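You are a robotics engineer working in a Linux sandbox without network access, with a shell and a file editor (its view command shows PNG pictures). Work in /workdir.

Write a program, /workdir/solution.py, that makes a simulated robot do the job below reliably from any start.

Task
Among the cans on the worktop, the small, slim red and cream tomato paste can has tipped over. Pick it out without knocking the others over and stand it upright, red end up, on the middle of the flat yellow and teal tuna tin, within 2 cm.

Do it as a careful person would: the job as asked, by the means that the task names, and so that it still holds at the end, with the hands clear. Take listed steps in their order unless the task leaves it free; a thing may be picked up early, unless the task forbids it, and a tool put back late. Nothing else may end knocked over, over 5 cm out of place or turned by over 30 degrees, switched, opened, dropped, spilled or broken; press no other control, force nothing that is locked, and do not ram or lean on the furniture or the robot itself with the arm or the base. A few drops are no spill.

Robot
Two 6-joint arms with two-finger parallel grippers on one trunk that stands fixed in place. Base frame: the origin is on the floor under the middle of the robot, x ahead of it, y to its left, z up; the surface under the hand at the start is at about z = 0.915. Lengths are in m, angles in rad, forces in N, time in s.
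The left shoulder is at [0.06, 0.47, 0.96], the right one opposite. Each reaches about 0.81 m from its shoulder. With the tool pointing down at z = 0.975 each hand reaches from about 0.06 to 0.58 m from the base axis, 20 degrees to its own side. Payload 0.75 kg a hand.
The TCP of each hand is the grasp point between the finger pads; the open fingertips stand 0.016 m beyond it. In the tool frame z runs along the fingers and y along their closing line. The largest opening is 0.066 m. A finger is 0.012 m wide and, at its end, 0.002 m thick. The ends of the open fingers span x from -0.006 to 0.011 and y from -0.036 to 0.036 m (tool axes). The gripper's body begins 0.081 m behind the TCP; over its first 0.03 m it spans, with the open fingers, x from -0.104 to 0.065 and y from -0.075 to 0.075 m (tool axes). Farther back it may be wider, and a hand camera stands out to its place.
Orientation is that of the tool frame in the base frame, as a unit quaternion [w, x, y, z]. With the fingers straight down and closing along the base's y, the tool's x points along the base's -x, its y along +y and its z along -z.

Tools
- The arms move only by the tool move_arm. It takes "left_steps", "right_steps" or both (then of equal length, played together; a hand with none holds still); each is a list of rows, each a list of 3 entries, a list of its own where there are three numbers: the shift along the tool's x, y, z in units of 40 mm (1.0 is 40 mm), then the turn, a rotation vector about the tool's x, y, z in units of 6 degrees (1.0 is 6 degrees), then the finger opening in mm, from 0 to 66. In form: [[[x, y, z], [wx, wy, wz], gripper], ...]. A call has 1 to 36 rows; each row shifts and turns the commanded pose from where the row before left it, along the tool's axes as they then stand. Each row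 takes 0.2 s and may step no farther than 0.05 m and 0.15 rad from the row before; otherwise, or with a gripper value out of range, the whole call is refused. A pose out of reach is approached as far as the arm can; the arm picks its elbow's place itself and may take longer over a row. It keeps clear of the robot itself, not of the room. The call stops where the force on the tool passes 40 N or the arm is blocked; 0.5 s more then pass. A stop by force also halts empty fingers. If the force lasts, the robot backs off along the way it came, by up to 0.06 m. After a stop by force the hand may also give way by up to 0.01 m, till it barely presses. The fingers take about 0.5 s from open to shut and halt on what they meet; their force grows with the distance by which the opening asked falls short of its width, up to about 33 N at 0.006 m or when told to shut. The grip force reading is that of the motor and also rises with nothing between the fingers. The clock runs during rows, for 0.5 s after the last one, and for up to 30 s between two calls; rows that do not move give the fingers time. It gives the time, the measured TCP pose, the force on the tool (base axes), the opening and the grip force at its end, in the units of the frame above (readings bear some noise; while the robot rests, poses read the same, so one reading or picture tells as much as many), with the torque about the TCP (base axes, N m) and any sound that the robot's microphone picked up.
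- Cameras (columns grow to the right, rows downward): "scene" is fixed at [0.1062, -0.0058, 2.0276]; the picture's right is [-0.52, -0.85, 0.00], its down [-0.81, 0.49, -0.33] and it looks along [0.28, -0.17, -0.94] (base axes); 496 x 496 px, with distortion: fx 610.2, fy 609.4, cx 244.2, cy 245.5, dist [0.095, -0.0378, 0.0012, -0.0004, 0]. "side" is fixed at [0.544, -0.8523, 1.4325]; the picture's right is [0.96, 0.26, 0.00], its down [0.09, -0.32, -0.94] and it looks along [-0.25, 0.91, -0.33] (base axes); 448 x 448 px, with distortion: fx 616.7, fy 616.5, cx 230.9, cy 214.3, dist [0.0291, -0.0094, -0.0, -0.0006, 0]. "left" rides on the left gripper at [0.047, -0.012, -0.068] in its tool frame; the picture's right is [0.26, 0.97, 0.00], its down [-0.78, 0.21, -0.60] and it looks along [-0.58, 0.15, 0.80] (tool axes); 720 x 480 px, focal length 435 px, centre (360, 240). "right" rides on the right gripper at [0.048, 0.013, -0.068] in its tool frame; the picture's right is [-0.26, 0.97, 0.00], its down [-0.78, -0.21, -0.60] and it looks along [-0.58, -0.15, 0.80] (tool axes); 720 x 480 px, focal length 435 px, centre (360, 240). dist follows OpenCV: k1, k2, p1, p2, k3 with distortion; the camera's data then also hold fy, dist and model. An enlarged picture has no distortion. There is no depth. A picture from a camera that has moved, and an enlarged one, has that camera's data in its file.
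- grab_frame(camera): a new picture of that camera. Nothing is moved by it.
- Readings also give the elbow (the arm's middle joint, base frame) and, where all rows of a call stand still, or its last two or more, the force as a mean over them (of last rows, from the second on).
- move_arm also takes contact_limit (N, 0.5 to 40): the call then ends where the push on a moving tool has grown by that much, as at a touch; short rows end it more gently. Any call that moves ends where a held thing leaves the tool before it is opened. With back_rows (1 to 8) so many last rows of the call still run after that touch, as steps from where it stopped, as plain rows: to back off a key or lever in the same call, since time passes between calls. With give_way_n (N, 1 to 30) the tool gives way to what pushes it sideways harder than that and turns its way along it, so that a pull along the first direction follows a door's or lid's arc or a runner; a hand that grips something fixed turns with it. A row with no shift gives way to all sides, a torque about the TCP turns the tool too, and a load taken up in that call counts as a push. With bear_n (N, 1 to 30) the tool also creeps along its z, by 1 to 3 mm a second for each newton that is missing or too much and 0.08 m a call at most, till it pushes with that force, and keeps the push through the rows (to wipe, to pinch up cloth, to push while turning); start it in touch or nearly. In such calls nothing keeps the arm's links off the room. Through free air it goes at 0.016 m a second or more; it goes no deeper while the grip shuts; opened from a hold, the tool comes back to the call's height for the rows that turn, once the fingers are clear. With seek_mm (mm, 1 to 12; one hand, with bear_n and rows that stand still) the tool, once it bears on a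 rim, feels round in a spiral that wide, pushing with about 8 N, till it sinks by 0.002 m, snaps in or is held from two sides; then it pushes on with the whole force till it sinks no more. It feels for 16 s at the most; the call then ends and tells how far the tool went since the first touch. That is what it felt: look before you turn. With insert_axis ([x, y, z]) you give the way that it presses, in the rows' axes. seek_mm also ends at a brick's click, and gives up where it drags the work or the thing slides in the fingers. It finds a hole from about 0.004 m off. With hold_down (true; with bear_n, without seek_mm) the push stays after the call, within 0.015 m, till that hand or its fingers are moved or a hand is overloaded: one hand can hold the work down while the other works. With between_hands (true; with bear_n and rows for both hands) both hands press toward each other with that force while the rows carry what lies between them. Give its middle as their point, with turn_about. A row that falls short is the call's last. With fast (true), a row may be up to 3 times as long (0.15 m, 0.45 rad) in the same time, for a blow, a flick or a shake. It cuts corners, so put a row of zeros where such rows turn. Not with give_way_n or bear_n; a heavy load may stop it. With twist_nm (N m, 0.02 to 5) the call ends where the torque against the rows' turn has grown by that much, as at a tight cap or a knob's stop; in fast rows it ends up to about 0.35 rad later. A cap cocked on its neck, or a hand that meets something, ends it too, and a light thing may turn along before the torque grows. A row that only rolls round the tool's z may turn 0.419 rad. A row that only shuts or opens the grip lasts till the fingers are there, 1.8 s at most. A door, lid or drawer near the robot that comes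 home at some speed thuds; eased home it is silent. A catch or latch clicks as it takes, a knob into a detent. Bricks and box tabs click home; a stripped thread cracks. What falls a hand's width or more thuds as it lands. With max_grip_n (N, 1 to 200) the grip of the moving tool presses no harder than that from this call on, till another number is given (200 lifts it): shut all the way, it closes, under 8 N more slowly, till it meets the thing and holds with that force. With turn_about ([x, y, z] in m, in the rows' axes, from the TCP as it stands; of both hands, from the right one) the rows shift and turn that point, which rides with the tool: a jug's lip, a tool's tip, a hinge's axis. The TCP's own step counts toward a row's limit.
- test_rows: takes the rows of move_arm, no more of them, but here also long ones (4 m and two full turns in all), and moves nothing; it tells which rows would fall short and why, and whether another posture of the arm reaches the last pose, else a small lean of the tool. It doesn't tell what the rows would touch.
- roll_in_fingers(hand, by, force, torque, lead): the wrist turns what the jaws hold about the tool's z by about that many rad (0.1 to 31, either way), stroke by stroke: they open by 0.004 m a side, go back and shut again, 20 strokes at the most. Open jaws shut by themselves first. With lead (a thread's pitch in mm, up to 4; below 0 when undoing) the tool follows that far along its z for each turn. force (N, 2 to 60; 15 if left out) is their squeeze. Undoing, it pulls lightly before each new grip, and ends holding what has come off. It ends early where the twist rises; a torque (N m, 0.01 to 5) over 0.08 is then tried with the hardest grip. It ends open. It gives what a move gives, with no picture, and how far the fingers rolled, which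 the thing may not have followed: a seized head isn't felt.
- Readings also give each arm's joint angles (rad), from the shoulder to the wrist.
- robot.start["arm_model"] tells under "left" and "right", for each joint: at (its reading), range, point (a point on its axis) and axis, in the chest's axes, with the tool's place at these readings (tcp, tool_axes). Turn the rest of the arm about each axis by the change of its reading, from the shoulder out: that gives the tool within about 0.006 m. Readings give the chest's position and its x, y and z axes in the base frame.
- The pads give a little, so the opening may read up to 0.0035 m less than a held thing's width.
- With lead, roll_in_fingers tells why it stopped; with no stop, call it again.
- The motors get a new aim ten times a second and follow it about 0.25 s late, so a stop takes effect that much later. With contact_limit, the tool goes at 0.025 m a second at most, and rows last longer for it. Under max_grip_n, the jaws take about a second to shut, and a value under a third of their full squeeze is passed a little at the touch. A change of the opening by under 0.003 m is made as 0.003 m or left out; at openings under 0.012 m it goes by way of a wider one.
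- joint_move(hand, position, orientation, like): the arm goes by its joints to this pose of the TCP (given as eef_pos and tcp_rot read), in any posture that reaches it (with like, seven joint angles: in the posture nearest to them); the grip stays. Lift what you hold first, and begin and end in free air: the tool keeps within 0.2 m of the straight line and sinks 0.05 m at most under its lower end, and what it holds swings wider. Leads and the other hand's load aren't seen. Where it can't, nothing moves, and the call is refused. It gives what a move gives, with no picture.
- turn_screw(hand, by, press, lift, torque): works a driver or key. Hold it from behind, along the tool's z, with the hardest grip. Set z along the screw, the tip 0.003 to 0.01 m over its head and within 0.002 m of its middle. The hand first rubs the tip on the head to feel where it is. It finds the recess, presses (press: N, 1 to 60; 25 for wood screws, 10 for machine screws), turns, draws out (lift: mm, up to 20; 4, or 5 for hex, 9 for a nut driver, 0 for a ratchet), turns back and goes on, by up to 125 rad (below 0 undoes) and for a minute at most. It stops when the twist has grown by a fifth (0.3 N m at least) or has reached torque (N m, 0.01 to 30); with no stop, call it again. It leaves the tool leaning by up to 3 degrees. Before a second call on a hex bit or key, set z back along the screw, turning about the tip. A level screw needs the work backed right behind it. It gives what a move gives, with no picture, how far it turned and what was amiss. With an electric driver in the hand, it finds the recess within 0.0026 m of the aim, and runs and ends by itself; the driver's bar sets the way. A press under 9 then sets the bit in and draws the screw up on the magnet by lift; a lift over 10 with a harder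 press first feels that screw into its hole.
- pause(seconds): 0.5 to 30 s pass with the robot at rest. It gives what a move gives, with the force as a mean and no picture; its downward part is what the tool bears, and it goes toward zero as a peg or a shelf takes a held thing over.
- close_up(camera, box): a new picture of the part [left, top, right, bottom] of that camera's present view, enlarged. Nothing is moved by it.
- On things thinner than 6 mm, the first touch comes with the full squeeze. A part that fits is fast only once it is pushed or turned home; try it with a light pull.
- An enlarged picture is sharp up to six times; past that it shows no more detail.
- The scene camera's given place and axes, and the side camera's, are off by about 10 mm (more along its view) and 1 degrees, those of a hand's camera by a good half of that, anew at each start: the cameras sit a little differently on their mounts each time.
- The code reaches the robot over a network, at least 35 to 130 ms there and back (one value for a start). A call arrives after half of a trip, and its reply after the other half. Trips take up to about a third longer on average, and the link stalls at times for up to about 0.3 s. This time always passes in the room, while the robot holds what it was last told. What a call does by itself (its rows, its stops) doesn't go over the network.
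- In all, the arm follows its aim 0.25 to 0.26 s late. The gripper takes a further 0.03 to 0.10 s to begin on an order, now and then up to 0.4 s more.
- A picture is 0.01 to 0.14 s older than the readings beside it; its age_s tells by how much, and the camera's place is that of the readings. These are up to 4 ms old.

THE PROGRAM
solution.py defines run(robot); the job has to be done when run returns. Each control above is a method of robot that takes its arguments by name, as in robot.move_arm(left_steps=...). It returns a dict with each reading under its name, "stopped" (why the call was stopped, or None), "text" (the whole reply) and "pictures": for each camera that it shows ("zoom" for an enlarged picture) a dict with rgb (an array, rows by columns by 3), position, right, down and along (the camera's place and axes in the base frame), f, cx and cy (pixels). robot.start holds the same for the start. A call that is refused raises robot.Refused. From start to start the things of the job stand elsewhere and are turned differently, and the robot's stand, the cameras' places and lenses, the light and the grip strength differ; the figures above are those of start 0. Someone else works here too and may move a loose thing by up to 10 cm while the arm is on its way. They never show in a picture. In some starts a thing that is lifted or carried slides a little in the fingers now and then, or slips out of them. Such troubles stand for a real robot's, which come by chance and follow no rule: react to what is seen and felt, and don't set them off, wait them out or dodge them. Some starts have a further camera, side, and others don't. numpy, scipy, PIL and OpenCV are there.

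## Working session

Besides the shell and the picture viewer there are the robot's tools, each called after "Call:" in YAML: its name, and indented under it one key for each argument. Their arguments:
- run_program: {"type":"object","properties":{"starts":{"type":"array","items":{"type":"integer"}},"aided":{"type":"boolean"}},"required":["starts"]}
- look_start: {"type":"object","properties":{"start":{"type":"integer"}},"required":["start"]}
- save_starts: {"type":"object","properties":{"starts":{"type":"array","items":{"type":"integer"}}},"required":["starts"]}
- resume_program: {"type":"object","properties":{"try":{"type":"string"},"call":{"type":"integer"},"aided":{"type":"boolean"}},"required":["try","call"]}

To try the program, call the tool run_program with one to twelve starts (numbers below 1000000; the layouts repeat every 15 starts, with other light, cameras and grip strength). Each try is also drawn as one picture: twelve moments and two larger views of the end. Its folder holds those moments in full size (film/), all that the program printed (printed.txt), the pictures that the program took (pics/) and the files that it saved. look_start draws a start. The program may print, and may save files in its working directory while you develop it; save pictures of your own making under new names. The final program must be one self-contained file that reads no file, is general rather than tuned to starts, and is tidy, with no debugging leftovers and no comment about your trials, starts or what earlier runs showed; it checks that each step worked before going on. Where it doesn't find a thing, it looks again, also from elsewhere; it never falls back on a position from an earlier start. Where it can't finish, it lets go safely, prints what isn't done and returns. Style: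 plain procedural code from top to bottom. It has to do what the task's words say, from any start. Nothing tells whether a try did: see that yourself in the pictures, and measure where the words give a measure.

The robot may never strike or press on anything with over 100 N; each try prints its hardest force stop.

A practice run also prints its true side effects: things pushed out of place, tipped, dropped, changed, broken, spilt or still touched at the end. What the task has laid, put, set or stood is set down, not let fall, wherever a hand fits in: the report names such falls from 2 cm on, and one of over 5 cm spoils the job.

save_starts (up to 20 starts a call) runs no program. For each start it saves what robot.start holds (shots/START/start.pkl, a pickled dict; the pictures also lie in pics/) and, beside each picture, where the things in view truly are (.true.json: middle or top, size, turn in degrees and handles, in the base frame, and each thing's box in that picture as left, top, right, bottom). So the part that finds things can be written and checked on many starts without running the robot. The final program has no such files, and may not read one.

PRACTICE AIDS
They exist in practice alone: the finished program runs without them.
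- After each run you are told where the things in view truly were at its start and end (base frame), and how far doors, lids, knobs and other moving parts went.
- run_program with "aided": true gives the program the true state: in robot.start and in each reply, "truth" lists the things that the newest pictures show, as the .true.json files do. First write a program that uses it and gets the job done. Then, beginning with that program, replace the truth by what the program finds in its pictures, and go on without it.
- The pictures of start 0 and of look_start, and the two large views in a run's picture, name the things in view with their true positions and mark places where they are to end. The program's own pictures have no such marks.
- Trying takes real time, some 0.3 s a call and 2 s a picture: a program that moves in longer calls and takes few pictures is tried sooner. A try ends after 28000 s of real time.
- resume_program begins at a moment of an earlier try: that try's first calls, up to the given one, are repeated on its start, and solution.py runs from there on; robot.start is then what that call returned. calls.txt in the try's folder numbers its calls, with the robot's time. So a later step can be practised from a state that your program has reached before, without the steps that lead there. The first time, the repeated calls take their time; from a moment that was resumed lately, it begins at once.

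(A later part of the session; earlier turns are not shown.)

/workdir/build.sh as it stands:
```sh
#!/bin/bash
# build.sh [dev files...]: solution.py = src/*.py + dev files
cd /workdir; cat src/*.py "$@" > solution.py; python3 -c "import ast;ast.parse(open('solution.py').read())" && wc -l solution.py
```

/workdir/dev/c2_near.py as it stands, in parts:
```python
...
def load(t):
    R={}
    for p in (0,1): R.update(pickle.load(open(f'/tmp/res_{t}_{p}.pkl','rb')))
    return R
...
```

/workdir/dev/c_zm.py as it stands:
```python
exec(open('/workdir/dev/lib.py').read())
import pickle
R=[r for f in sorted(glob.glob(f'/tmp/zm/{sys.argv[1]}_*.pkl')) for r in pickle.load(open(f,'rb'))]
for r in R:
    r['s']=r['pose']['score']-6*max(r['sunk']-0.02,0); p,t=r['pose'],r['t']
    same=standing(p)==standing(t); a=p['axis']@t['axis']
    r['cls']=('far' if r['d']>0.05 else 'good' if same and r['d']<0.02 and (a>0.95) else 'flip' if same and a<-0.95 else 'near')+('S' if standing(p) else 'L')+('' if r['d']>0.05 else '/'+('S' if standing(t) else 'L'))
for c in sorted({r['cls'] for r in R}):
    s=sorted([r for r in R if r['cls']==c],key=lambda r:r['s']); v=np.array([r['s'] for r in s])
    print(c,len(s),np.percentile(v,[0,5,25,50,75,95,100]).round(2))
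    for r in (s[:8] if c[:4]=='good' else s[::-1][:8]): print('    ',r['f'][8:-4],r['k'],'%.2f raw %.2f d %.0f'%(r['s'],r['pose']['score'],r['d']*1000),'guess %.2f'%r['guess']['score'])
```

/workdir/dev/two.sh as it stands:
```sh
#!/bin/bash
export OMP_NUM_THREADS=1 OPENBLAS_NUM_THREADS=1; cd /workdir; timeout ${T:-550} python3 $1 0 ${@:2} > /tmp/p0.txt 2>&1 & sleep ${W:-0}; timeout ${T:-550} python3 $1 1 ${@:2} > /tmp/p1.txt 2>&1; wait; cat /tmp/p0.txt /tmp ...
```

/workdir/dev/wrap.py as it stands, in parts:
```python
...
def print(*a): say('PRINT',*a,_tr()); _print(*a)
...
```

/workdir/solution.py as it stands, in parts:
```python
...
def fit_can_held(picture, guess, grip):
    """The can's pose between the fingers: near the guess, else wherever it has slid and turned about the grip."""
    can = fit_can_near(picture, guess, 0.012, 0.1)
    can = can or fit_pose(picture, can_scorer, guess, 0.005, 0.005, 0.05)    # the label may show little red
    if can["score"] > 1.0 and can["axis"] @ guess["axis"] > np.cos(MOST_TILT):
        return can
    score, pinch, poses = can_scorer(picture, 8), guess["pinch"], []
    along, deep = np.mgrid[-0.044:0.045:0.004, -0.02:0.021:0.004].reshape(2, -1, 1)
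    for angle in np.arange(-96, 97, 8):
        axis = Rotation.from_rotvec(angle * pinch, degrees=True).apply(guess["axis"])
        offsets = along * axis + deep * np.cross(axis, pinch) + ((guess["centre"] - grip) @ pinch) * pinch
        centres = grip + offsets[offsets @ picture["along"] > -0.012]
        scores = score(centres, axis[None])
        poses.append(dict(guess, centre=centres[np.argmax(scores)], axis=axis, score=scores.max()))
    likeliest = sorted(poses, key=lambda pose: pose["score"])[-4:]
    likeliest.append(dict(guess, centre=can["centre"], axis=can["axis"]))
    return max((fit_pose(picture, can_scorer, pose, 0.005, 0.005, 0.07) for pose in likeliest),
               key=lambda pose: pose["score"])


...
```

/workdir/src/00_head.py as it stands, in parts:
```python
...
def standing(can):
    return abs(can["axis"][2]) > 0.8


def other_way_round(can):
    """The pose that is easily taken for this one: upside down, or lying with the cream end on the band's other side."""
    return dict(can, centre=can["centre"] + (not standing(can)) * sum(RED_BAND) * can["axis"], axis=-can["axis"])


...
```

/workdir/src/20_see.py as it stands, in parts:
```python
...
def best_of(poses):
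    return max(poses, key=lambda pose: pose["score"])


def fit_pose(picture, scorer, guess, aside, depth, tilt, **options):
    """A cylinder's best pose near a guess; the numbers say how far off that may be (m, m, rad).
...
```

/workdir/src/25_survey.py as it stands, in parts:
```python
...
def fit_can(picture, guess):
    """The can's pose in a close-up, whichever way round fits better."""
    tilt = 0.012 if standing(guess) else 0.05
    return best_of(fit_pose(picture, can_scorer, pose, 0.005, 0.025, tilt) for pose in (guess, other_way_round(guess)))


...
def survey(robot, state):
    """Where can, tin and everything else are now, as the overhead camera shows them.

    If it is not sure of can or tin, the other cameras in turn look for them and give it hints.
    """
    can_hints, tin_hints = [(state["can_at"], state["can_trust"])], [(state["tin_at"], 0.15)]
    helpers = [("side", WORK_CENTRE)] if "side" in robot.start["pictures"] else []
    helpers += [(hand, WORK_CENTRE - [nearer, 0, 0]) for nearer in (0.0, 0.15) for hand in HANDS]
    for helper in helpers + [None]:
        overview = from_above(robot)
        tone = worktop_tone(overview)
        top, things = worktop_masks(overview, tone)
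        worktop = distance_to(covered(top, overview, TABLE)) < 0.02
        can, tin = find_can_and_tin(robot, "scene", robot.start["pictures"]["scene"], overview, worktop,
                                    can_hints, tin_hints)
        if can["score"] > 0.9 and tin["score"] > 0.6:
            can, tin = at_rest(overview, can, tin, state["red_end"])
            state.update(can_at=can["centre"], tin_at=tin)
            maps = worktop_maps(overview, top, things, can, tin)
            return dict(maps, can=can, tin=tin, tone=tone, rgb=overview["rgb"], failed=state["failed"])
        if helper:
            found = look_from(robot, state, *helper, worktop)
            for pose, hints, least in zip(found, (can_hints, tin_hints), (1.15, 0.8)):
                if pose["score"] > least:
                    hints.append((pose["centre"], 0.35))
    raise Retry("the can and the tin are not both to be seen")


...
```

View /workdir/pics/m.png

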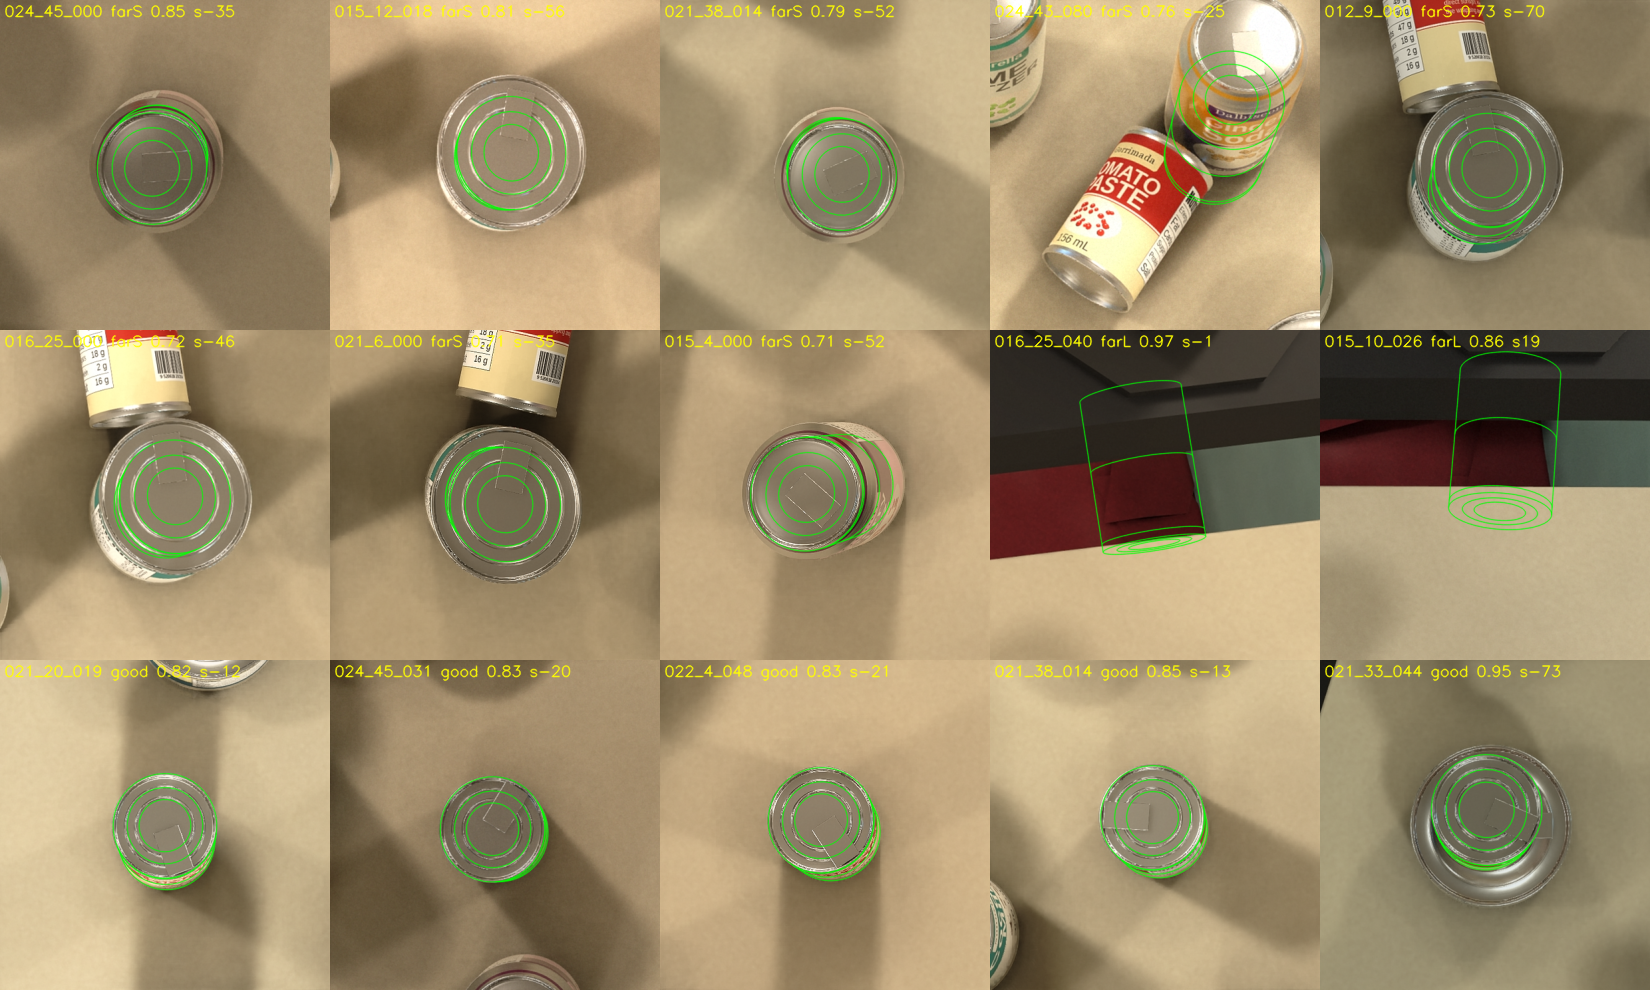

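```bash
cd /workdir && python3 - <<'EOF'
import re
p='src/25_survey.py'; s=open(p).read()
s=s.replace('''    """The can's pose in a close-up, whichever way round fits better."""
    tilt = 0.012 if standing(guess) else 0.05
    return best_of(fit_pose(picture, can_scorer, pose, 0.005, 0.025, tilt) for pose in (guess, other_way_round(guess)))
''','''    """The can's pose in a close-up, whichever way round fits better. More is asked of a lying can, as more shows."""
    tilt, handicap = (0.012, 0.0) if standing(guess) else (0.05, 0.25)
    can = best_of(fit_pose(picture, can_scorer, pose, 0.005, 0.025, tilt) for pose in (guess, other_way_round(guess)))
    return dict(can, score=can["score"] - handicap)
''')
s=s.replace('can["score"] > 0.9 and','can["score"] > 1.0 and')
open(p,'w').write(s)
EOF
cat > dev/t_side.py <<'EOF'
exec(open('/workdir/dev/lib.py').read())
import pickle,os
part=int(sys.argv[1])
for d in sorted(glob.glob('/workdir/runs/0[12]*_start*'))[part::2]:
    name=d.split('/')[-1]
    if not os.path.exists(d+'/log.pkl') or name[:3]<'018': continue
    L=pickle.load(open(d+'/log.pkl','rb')); seen=set()
    for i,e in enumerate(L):
        t=(e.get('truth') or {}).get('tomato paste can')
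        if e['tag'] in('side','left','right'):
            for f in e['fits']:
                if f['kind']!='can': continue
                k=(e['tag'],*np.round(f['guess']['centre']/0.03),standing(f['guess']))
                if k in seen: continue
                seen.add(k); pic=dict(e['pic'],**f['cam']); p=fit_can(pic,f['guess']); s=p['score']-6*max(f['guess']['centre'][2]-p['centre'][2]-0.02,0)
                print(name,i,e['tag'],'S' if standing(p) else 'L','old %.2f new %.2f'%(f['pose']['score'],s),p['centre'].round(2),'d %.0f'%(1000*np.linalg.norm(p['centre']-t['centre'])) if t else '',t and t['tilt'])
        if 'case' in e and 'side' in e['case'] and name[:3]=='026' and i%3==0:
            g=dict(e['case']['can'],centre=np.array(t['centre'])); p=fit_can(e['case']['side'],g); print(name,i,'caseside L new %.2f'%p['score'])
EOF
T=560 dev/two.sh dev/t_side.py > /tmp/side.txt; wc -l /tmp/side.txt; awk '{for(i=1;i<=NF;i++) if($i=="new" && $(i+1)>0.85) print}' /tmp/side.txt | sort | cut -c1-110; grep caseside /tmp/side.txt | awk '{print $6}' | sort | tr '\n' ' '
```

```text
165 /tmp/side.txt
018_start17 47 left S old 1.50 new 1.69 [ 0.4  -0.06  0.97] d 17 0
018_start17 6 left L old 1.80 new 1.58 [0.43 0.06 0.95] d 11 90
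018_start26 15 right L old 1.28 new 1.43 [0.41 0.01 0.95] d 19 90
018_start26 16 right L old 1.11 new 1.07 [0.43 0.03 0.93] d 31 90
018_start26 49 left S old 0.99 new 1.01 [0.36 0.19 1.03] d 109 0
018_start26 6 left L old 1.63 new 1.45 [0.44 0.01 0.94] d 12 90
019_start17 100 right S old 1.50 new 1.55 [ 0.34 -0.18  0.99] d 20 0
019_start17 43 left S old 1.35 new 1.68 [ 0.38 -0.04  0.97] d 16 0
019_start17 77 left S old 0.69 new 1.22 [ 0.34 -0.23  0.98] d 59 0
019_start17 81 left S old 0.81 new 1.50 [ 0.33 -0.19  1.  ] d 16 0
019_start17 9 left L old 1.81 new 1.60 [0.43 0.06 0.95] d 11 90
019_start26 29 left S old 1.34 new 1.70 [0.4  0.01 0.96] d 12 0
019_start26 34 left S old 0.99 new 1.01 [0.36 0.19 1.03] d 209 0
019_start26 36 left S old 0.99 new 1.05 [0.4  0.01 1.  ] d 41 0
019_start26 4 left L old 1.63 new 1.45 [0.44 0.01 0.94] d 12 90
019_start30 134 left S old 1.33 new 1.39 [ 0.48 -0.07  0.96] d 51 0
019_start30 29 left S old 1.25 new 1.34 [0.46 0.07 0.93] d 45 0
019_start30 4 left L old 1.66 new 1.39 [0.5  0.04 0.91] d 49 90
019_start30 63 left S old 1.27 new 1.35 [0.4  0.09 0.93] d 43 0
020_start26 134 left S old 1.43 new 1.72 [ 0.29 -0.07  1.  ] d 14 0
020_start26 29 left S old 1.36 new 1.69 [0.4  0.01 0.96] d 13 0
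020_start26 4 left L old 1.62 new 1.44 [0.44 0.01 0.94] d 12 90
020_start26 47 left S old 1.12 new 1.43 [0.4  0.06 0.96] d 12 0
020_start26 51 left S old 1.01 new 1.02 [0.36 0.19 1.03] d 160 0
020_start26 66 right S old 1.48 new 1.57 [0.37 0.05 0.97] d 22 0
022_start4 46 side S old 1.43 new 1.75 [0.41 0.08 0.96] d 2 0
024_start43 159 side L old 1.48 new 1.34 [ 0.35 -0.01  0.95] d 10 90
024_start45 60 side S old 1.22 new 1.46 [0.45 0.05 0.95] d 9 0
024_start45 61 side L old 1.04 new 0.90 [0.49 0.02 0.94] d 58 0
024_start45 62 side L old 1.10 new 0.92 [0.49 0.02 0.94] d 60 0
024_start45 81 left S old 1.18 new 1.27 [0.45 0.09 0.94] d 41 0
026_start43 0 caseside L new 1.50
026_start43 213 caseside L new 1.49
026_start43 27 caseside L new 1.39
026_start43 42 caseside L new 1.43
026_start43 57 caseside L new 1.22
026_start43 72 caseside L new 1.12
026_start46 0 caseside L new 1.25
026_start46 156 caseside L new 0.96
026_start46 213 caseside L new 1.35
026_start46 219 caseside L new 1.35
026_start46 72 caseside L new 1.08
026_start47 0 caseside L new 1.36
026_start47 18 caseside L new 1.46
026_start47 33 caseside L new 1.34
0.22 0.96 1.08 1.12 1.22 1.25 1.34 1.35 1.35 1.36 1.39 1.43 1.46 1.49 1.50 
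```

```bash
cd /workdir && cp -r src src_bak7 && ./build.sh dev/wrap.py && python3 -c "
import ast,sys
src=open('solution.py').read(); ast.parse(src); print(len(src.splitlines()))" && grep -n "mirrored\|wrong_way_round\|LABEL_LINE\|band_score" src/*.py dev/wrap.py dev/loosen.py; cat dev/loosen.py dev/brief.sh
```

```text
1204 solution.py
1204


# ======== dev: loosen the grip once so that the can pivots
_sh=see_held; _c=dict(n=0,done=0); _rs=np.random.default_rng(); _at=int(_rs.integers(1,3))
_hg=handy_grasps
def handy_grasps(can,to_stand):
    g=_hg(can,to_stand)
    return [dict(x,along=0.018) for x in g] if not _c['done'] and not standing(can) else g
_tc=take_can
def take_can(*a):
    _c['n']=0; return _tc(*a)
def see_held(robot,state,h):
    if _c['n']==_at and _c['done']<1 and holding(state[h]):
        _c['done']+=1; h0=state[h]['held']['axis']
        for f in np.arange(51.5,56,0.3):
            take_readings(state,robot.move_arm(**{h+'_steps':[[[0,0,0],[0,0,0],float(f)]]*3+[[[0,0,0],[0,0,0],0]]*2}))
            _sh(robot,state,h); a=np.degrees(np.arccos(min(1,state[h]['held']['axis']@h0)))
            say('PRINT loosened at',_at,'open %.1f'%f,'pivot %.0f'%a)
            if a>25: break
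    _c['n']+=1
    return _sh(robot,state,h)
#!/bin/bash
for d in /workdir/runs/$1_start*; do echo "== $(basename $d)"; grep -E "SURVEY|MOVE|STOP|PRINT|NONE|lower|slid ([5-9]|[0-9][0-9]) " $d/out.txt | cut -c1-${2:-190}; done
```

Call:
run_program:
  starts: [50,51,52,53,54,55]
  aided: true

```text
start 50: the program ran to its end; ended at 122 s after 89 calls; force stops 0; side effects: none; picture: runs/027_start50/film.png
truly, at the start (base frame, m): tomato paste can middle [0.43, 0.106, 0.942], turned -90.0 degrees; tuna can middle [0.336, 0.053, 0.935], turned -55.0 degrees; buckle middle [0.375, 0.555, 0.92], turned -60.0 degrees; cherry fizz can middle [0.38, 0.25, 0.976], turned -90.0 degrees; steel key middle [0.378, 0.632, 0.916], turned to -0.0 degrees (shut -70.0, open 70.0); brass key middle [0.342, 0.654, 0.916], turned to -0.0 degrees (shut -70.0, open 70.0); phone middle [0.5, 0.42, 0.92], turned -12.0 degrees; house keys middle [0.37, 0.66, 0.916], turned -100.0 degrees; mild coffee pod middle [0.538, -0.464, 0.939], turned -102.0 degrees; decaf coffee pod middle [0.536, -0.52, 0.939], turned -96.0 degrees; dark coffee pod middle [0.539, -0.408, 0.939], turned -73.0 degrees; coffee pod tray middle [0.54, -0.47, 0.926], turned -90.0 degrees; gum pack flap middle [0.361, 0.747, 0.939], turned to -0.0 degrees (shut 0.0, open 150.0); blue mug middle [0.539, -0.663, 0.961], turned 110.0 degrees; iced tea can middle [0.54, 0.24, 0.976], turned -90.0 degrees; white mug middle [0.551, -0.286, 0.961], turned -120.0 degrees
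truly, at the end (base frame, m): tomato paste can middle [0.336, 0.053, 0.997], turned 62.0 degrees; tuna can middle [0.336, 0.053, 0.935], turned -55.0 degrees; buckle middle [0.375, 0.555, 0.92], turned -60.0 degrees; cherry fizz can middle [0.38, 0.25, 0.976], turned -90.0 degrees; steel key middle [0.378, 0.632, 0.916], turned to -0.0 degrees (shut -70.0, open 70.0); brass key middle [0.342, 0.654, 0.916], turned to -0.0 degrees (shut -70.0, open 70.0); phone middle [0.5, 0.42, 0.92], turned -12.0 degrees; mild coffee pod middle [0.538, -0.464, 0.939], turned -102.0 degrees; decaf coffee pod middle [0.536, -0.52, 0.939], turned -96.0 degrees; dark coffee pod middle [0.539, -0.408, 0.939], turned -73.0 degrees; coffee pod tray middle [0.54, -0.47, 0.926], turned -90.0 degrees; blue mug middle [0.539, -0.663, 0.961], turned 110.0 degrees; gum pack middle [0.361, 0.765, 0.932], turned -98.0 degrees; iced tea can middle [0.54, 0.24, 0.976], turned -90.0 degrees; white mug middle [0.551, -0.286, 0.961], turned -120.0 degrees; coffee maker lid middle [0.679, -0.39, 1.141], turned to -0.0 degrees (shut 0.0, open 85.0)
truly, parts that move: steel key turns from -70 (shut) to 70 (open) degrees: -0 at the start, -0 to -0 on the way, -0 at the end; brass key turns from -70 (shut) to 70 (open) degrees: -0 at the start, -0 to -0 on the way, -0 at the end; gum pack flap turns from 0 (shut) to 150 (open) degrees: -0 at the start, -0 to -0 on the way, -0 at the end; coffee maker lid turns from 0 (shut) to 85 (open) degrees: -0 at the start, -0 to -0 on the way, -0 at the end
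Done: the can stands on the tin, red end up, 3 mm off its middle.

start 51: the program ran to its end; ended at 184 s after 132 calls; force stops 0; side effects: none; picture: runs/027_start51/film.png
truly, at the start (base frame, m): tomato paste can middle [0.43, 0.106, 0.942], turned -90.0 degrees; tuna can middle [0.344, -0.163, 0.935], turned -119.0 degrees; buckle middle [0.375, 0.555, 0.92], turned -60.0 degrees; cherry fizz can middle [0.38, 0.25, 0.976], turned -90.0 degrees; steel key middle [0.378, 0.632, 0.916], turned to -0.0 degrees (shut -70.0, open 70.0); brass key middle [0.342, 0.654, 0.916], turned to -0.0 degrees (shut -70.0, open 70.0); phone middle [0.5, 0.42, 0.92], turned -12.0 degrees; house keys middle [0.37, 0.66, 0.916], turned -100.0 degrees; mild coffee pod middle [0.538, -0.464, 0.939], turned -102.0 degrees; decaf coffee pod middle [0.536, -0.52, 0.939], turned -96.0 degrees; dark coffee pod middle [0.539, -0.408, 0.939], turned -73.0 degrees; coffee pod tray middle [0.54, -0.47, 0.926], turned -90.0 degrees; gum pack flap middle [0.361, 0.747, 0.939], turned to -0.0 degrees (shut 0.0, open 150.0); blue mug middle [0.539, -0.663, 0.961], turned 110.0 degrees; iced tea can middle [0.54, 0.24, 0.976], turned -90.0 degrees; white mug middle [0.551, -0.286, 0.961], turned -120.0 degrees
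truly, at the end (base frame, m): tomato paste can middle [0.344, -0.163, 0.997], turned 55.0 degrees; tuna can middle [0.344, -0.163, 0.935], turned -119.0 degrees; cherry fizz can middle [0.38, 0.25, 0.976], turned -90.0 degrees; phone middle [0.5, 0.42, 0.92], turned -12.0 degrees; mild coffee pod middle [0.538, -0.464, 0.939], turned -102.0 degrees; decaf coffee pod middle [0.536, -0.52, 0.939], turned -96.0 degrees; dark coffee pod middle [0.539, -0.408, 0.939], turned -73.0 degrees; coffee pod tray middle [0.54, -0.47, 0.926], turned -90.0 degrees; blue mug middle [0.539, -0.663, 0.961], turned 110.0 degrees; white mug middle [0.551, -0.286, 0.961], turned -120.0 degrees; iced tea can middle [0.54, 0.24, 0.976], turned -90.0 degrees; coffee maker lid middle [0.679, -0.39, 1.141], turned to -0.0 degrees (shut 0.0, open 85.0); color swatch case middle [0.628, 0.415, 0.918], turned -98.0 degrees; ginger soda can middle [0.51, -0.14, 0.976], turned -90.0 degrees
truly, parts that move: steel key turns from -70 (shut) to 70 (open) degrees: -0 at the start, -0 to -0 on the way, -0 at the end; brass key turns from -70 (shut) to 70 (open) degrees: -0 at the start, -0 to -0 on the way, -0 at the end; gum pack flap turns from 0 (shut) to 150 (open) degrees: -0 at the start, -0 to -0 on the way, -0 at the end; coffee maker lid turns from 0 (shut) to 85 (open) degrees: -0 at the start, -0 to -0 on the way, -0 at the end
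Starting over: the can is not where it was.
Starting over: the right arm was stopped: stopped in row 6 (right hand): the held thing left the tool; the commanded pose is now the measured one.
Done: the can stands on the tin, red end up, 2 mm off its middle.

start 52: the program ran to its end; ended at 116 s after 87 calls; force stops 0; side effects: none; picture: runs/027_start52/film.png
truly, at the start (base frame, m): tomato paste can middle [0.43, 0.056, 0.942], turned -90.0 degrees; tuna can middle [0.336, -0.16, 0.935], turned -20.0 degrees; buckle middle [0.375, 0.505, 0.92], turned -60.0 degrees; steel key middle [0.378, 0.582, 0.916], turned to -0.0 degrees (shut -70.0, open 70.0); brass key middle [0.342, 0.604, 0.916], turned to -0.0 degrees (shut -70.0, open 70.0); house keys middle [0.37, 0.61, 0.916], turned -100.0 degrees; coffee maker brew button middle [0.609, -0.484, 1.111], slid to -0.0 (shut 0.0, open 0.002); gum pack flap middle [0.361, 0.697, 0.939], turned to -0.0 degrees (shut 0.0, open 150.0); dark coffee pod middle [0.539, -0.458, 0.939], turned -73.0 degrees; mild coffee pod middle [0.538, -0.514, 0.939], turned -102.0 degrees; phone middle [0.5, 0.37, 0.92], turned -12.0 degrees; decaf coffee pod middle [0.536, -0.57, 0.939], turned -96.0 degrees; cherry fizz can middle [0.38, 0.2, 0.976], turned -90.0 degrees; coffee pod tray middle [0.54, -0.52, 0.926], turned -90.0 degrees; gum pack middle [0.361, 0.715, 0.932], turned -98.0 degrees; white mug middle [0.551, -0.336, 0.961], turned -120.0 degrees
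truly, at the end (base frame, m): tomato paste can middle [0.336, -0.157, 0.997], turned 59.0 degrees; tuna can middle [0.336, -0.16, 0.935], turned -21.0 degrees; buckle middle [0.375, 0.505, 0.92], turned -60.0 degrees; steel key middle [0.378, 0.582, 0.916], turned to -0.0 degrees (shut -70.0, open 70.0); brass key middle [0.342, 0.604, 0.916], turned to -0.0 degrees (shut -70.0, open 70.0); coffee maker brew button middle [0.609, -0.484, 1.111], slid to -0.0 (shut 0.0, open 0.002); dark coffee pod middle [0.539, -0.458, 0.939], turned -73.0 degrees; mild coffee pod middle [0.538, -0.514, 0.939], turned -102.0 degrees; phone middle [0.5, 0.37, 0.92], turned -12.0 degrees; decaf coffee pod middle [0.536, -0.57, 0.939], turned -96.0 degrees; cherry fizz can middle [0.38, 0.2, 0.976], turned -90.0 degrees; coffee pod tray middle [0.54, -0.52, 0.926], turned -90.0 degrees; white mug middle [0.551, -0.336, 0.961], turned -120.0 degrees; coffee maker lid middle [0.679, -0.44, 1.141], turned to -0.0 degrees (shut 0.0, open 85.0); lanyard middle [0.521, 0.676, 0.92]; ginger soda can middle [0.51, -0.19, 0.976], turned -90.0 degrees
truly, parts that move: steel key turns from -70 (shut) to 70 (open) degrees: -0 at the start, -0 to -0 on the way, -0 at the end; brass key turns from -70 (shut) to 70 (open) degrees: -0 at the start, -0 to -0 on the way, -0 at the end; coffee maker brew button slides from 0 (shut) to 2 (open) mm: -0 at the start, -0 to -0 on the way, -0 at the end; gum pack flap turns from 0 (shut) to 150 (open) degrees: -0 at the start, -0 to -0 on the way, -0 at the end; coffee maker lid turns from 0 (shut) to 85 (open) degrees: -0 at the start, -0 to -0 on the way, -0 at the end; bar middle drawer slides from 0 (shut) to 210 (open) mm: 0 at the start, 0 to 0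 on the way, 0 at the end
Done: the can stands on the tin, red end up, 3 mm off its middle.

start 53: the program ran to its end; ended at 127 s after 111 calls; force stops 0; side effects: none; picture: runs/027_start53/film.png
truly, at the start (base frame, m): tomato paste can middle [0.43, 0.056, 0.942], turned -90.0 degrees; tuna can middle [0.342, -0.087, 0.935], turned -107.0 degrees; buckle middle [0.375, 0.505, 0.92], turned -60.0 degrees; steel key middle [0.378, 0.582, 0.916], turned to -0.0 degrees (shut -70.0, open 70.0); brass key middle [0.342, 0.604, 0.916], turned to -0.0 degrees (shut -70.0, open 70.0); house keys middle [0.37, 0.61, 0.916], turned -100.0 degrees; gum pack flap middle [0.361, 0.697, 0.939], turned to -0.0 degrees (shut 0.0, open 150.0); dark coffee pod middle [0.539, -0.458, 0.939], turned -73.0 degrees; mild coffee pod middle [0.538, -0.514, 0.939], turned -102.0 degrees; phone middle [0.5, 0.37, 0.92], turned -12.0 degrees; decaf coffee pod middle [0.536, -0.57, 0.939], turned -96.0 degrees; cherry fizz can middle [0.38, 0.2, 0.976], turned -90.0 degrees; coffee pod tray middle [0.54, -0.52, 0.926], turned -90.0 degrees; gum pack middle [0.361, 0.715, 0.932], turned -98.0 degrees; white mug middle [0.551, -0.336, 0.961], turned -120.0 degrees; coffee maker lid middle [0.679, -0.44, 1.141], turned to -0.0 degrees (shut 0.0, open 85.0)
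truly, at the end (base frame, m): tomato paste can middle [0.346, -0.083, 0.997], turned 68.0 degrees; tuna can middle [0.342, -0.087, 0.935], turned -107.0 degrees; buckle middle [0.375, 0.505, 0.92], turned -60.0 degrees; steel key middle [0.378, 0.582, 0.916], turned to -0.0 degrees (shut -70.0, open 70.0); brass key middle [0.342, 0.604, 0.916], turned to -0.0 degrees (shut -70.0, open 70.0); gum pack flap middle [0.361, 0.697, 0.939], turned to -0.0 degrees (shut 0.0, open 150.0); dark coffee pod middle [0.539, -0.458, 0.939], turned -73.0 degrees; phone middle [0.5, 0.37, 0.92], turned -12.0 degrees; mild coffee pod middle [0.538, -0.514, 0.939], turned -102.0 degrees; decaf coffee pod middle [0.536, -0.57, 0.939], turned -96.0 degrees; cherry fizz can middle [0.38, 0.2, 0.976], turned -90.0 degrees; gum pack middle [0.361, 0.715, 0.932], turned -98.0 degrees; coffee pod tray middle [0.54, -0.52, 0.926], turned -90.0 degrees; white mug middle [0.551, -0.336, 0.961], turned -120.0 degrees; memory stick middle [0.457, 0.72, 0.919], turned -125.0 degrees; coffee maker lid middle [0.679, -0.44, 1.141], turned to -0.0 degrees (shut 0.0, open 85.0)
truly, parts that move: steel key turns from -70 (shut) to 70 (open) degrees: -0 at the start, -0 to -0 on the way, -0 at the end; brass key turns from -70 (shut) to 70 (open) degrees: -0 at the start, -0 to -0 on the way, -0 at the end; gum pack flap turns from 0 (shut) to 150 (open) degrees: -0 at the start, -0 to -0 on the way, -0 at the end; coffee maker lid turns from 0 (shut) to 85 (open) degrees: -0 at the start, -0 to -0 on the way, -0 at the end
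Done: the can stands on the tin, red end up, 6 mm off its middle.

start 54: the program ran to its end; ended at 123 s after 91 calls; force stops 0; side effects: none; picture: runs/027_start54/film.png
truly, at the start (base frame, m): tomato paste can middle [0.48, 0.006, 0.942], turned -90.0 degrees; tuna can middle [0.391, -0.053, 0.935], turned 35.0 degrees; buckle middle [0.425, 0.455, 0.92], turned -60.0 degrees; brass key middle [0.392, 0.554, 0.916], turned to -0.0 degrees (shut -70.0, open 70.0); steel key middle [0.428, 0.532, 0.916], turned to -0.0 degrees (shut -70.0, open 70.0); house keys middle [0.42, 0.56, 0.916], turned -100.0 degrees; gum pack flap middle [0.411, 0.647, 0.939], turned to -0.0 degrees (shut 0.0, open 150.0); gum pack middle [0.411, 0.665, 0.932], turned -98.0 degrees; dark coffee pod middle [0.589, -0.508, 0.939], turned -73.0 degrees; mild coffee pod middle [0.588, -0.564, 0.939], turned -102.0 degrees; phone middle [0.55, 0.32, 0.92], turned -12.0 degrees; memory stick middle [0.507, 0.67, 0.919], turned -125.0 degrees; white mug middle [0.601, -0.386, 0.961], turned -120.0 degrees; coffee pod tray middle [0.59, -0.57, 0.926], turned -90.0 degrees; decaf coffee pod middle [0.586, -0.62, 0.939], turned -96.0 degrees; ginger soda can middle [0.56, -0.24, 0.976], turned -90.0 degrees
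truly, at the end (base frame, m): tomato paste can middle [0.393, -0.049, 0.997], turned 99.0 degrees; tuna can middle [0.39, -0.053, 0.935], turned 35.0 degrees; buckle middle [0.425, 0.455, 0.92], turned -60.0 degrees; brass key middle [0.392, 0.554, 0.916], turned to -0.0 degrees (shut -70.0, open 70.0); steel key middle [0.428, 0.532, 0.916], turned to -0.0 degrees (shut -70.0, open 70.0); house keys middle [0.42, 0.56, 0.916], turned -100.0 degrees; gum pack flap middle [0.411, 0.647, 0.939], turned to -0.0 degrees (shut 0.0, open 150.0); gum pack middle [0.411, 0.665, 0.932], turned -98.0 degrees; dark coffee pod middle [0.589, -0.508, 0.939], turned -73.0 degrees; mild coffee pod middle [0.588, -0.564, 0.939], turned -102.0 degrees; phone middle [0.55, 0.32, 0.92], turned -12.0 degrees; memory stick middle [0.507, 0.67, 0.919], turned -125.0 degrees; white mug middle [0.601, -0.386, 0.961], turned -120.0 degrees; coffee pod tray middle [0.59, -0.57, 0.926], turned -90.0 degrees; decaf coffee pod middle [0.586, -0.62, 0.939], turned -96.0 degrees; cherry fizz can middle [0.43, 0.15, 0.976], turned -90.0 degrees
truly, parts that move: brass key turns from -70 (shut) to 70 (open) degrees: -0 at the start, -0 to -0 on the way, -0 at the end; steel key turns from -70 (shut) to 70 (open) degrees: -0 at the start, -0 to -0 on the way, -0 at the end; gum pack flap turns from 0 (shut) to 150 (open) degrees: -0 at the start, -0 to -0 on the way, -0 at the end; coffee maker lid turns from 0 (shut) to 85 (open) degrees: -0 at the start, -0 to -0 on the way, -0 at the end
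Done: the can stands on the tin, red end up, 4 mm off its middle.

start 55: the program ran to its end; ended at 180 s after 152 calls; force stops 0; side effects: none; picture: runs/027_start55/film.png
truly, at the start (base frame, m): tomato paste can middle [0.48, 0.056, 0.942], turned -90.0 degrees; tuna can middle [0.428, -0.203, 0.935], turned -82.0 degrees; buckle middle [0.425, 0.505, 0.92], turned -60.0 degrees; brass key middle [0.392, 0.604, 0.916], turned to -0.0 degrees (shut -70.0, open 70.0); steel key middle [0.428, 0.582, 0.916], turned to -0.0 degrees (shut -70.0, open 70.0); house keys middle [0.42, 0.61, 0.916], turned -100.0 degrees; gum pack flap middle [0.411, 0.697, 0.939], turned to -0.0 degrees (shut 0.0, open 150.0); cherry fizz can middle [0.43, 0.2, 0.976], turned -90.0 degrees; gum pack middle [0.411, 0.715, 0.932], turned -98.0 degrees; phone middle [0.55, 0.37, 0.92], turned -12.0 degrees; dark coffee pod middle [0.589, -0.458, 0.939], turned -73.0 degrees; mild coffee pod middle [0.588, -0.514, 0.939], turned -102.0 degrees; decaf coffee pod middle [0.586, -0.57, 0.939], turned -96.0 degrees; coffee pod tray middle [0.59, -0.52, 0.926], turned -90.0 degrees; white mug middle [0.601, -0.336, 0.961], turned -120.0 degrees; lanyard middle [0.571, 0.676, 0.92]
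truly, at the end (base frame, m): tomato paste can middle [0.423, -0.198, 0.997], turned 71.0 degrees; tuna can middle [0.428, -0.203, 0.935], turned -81.0 degrees; buckle middle [0.425, 0.505, 0.92], turned -60.0 degrees; brass key middle [0.392, 0.604, 0.916], turned to -0.0 degrees (shut -70.0, open 70.0); steel key middle [0.428, 0.582, 0.916], turned to -0.0 degrees (shut -70.0, open 70.0); cherry fizz can middle [0.43, 0.2, 0.976], turned -90.0 degrees; dark coffee pod middle [0.589, -0.458, 0.939], turned -73.0 degrees; coffee maker brew button middle [0.659, -0.484, 1.111], slid to -0.0 (shut 0.0, open 0.002); mild coffee pod middle [0.588, -0.514, 0.939], turned -102.0 degrees; phone middle [0.55, 0.37, 0.92], turned -12.0 degrees; decaf coffee pod middle [0.586, -0.57, 0.939], turned -96.0 degrees; coffee pod tray middle [0.59, -0.52, 0.926], turned -90.0 degrees; white mug middle [0.601, -0.336, 0.961], turned -120.0 degrees; ginger soda can middle [0.56, -0.19, 0.976], turned -90.0 degrees; lanyard middle [0.571, 0.676, 0.92]; coffee maker lid middle [0.729, -0.44, 1.141], turned to -0.0 degrees (shut 0.0, open 85.0)
truly, parts that move: brass key turns from -70 (shut) to 70 (open) degrees: -0 at the start, -0 to -0 on the way, -0 at the end; steel key turns from -70 (shut) to 70 (open) degrees: -0 at the start, -0 to -0 on the way, -0 at the end; gum pack flap turns from 0 (shut) to 150 (open) degrees: -0 at the start, -0 to -0 on the way, -0 at the end; wallet flap turns from 0 (shut) to 170 (open) degrees: -0 at the start, -0 to -0 on the way, -0 at the end; coffee maker lid turns from 0 (shut) to 85 (open) degrees: -0 at the start, -0 to -0 on the way, -0 at the end; coffee maker brew button slides from 0 (shut) to 2 (open) mm: -0 at the start, -0 to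 -0 on the way, -0 at the end
Starting over: the can is not where it was.
Done: the can stands on the tin, red end up, 8 mm off its middle.
```

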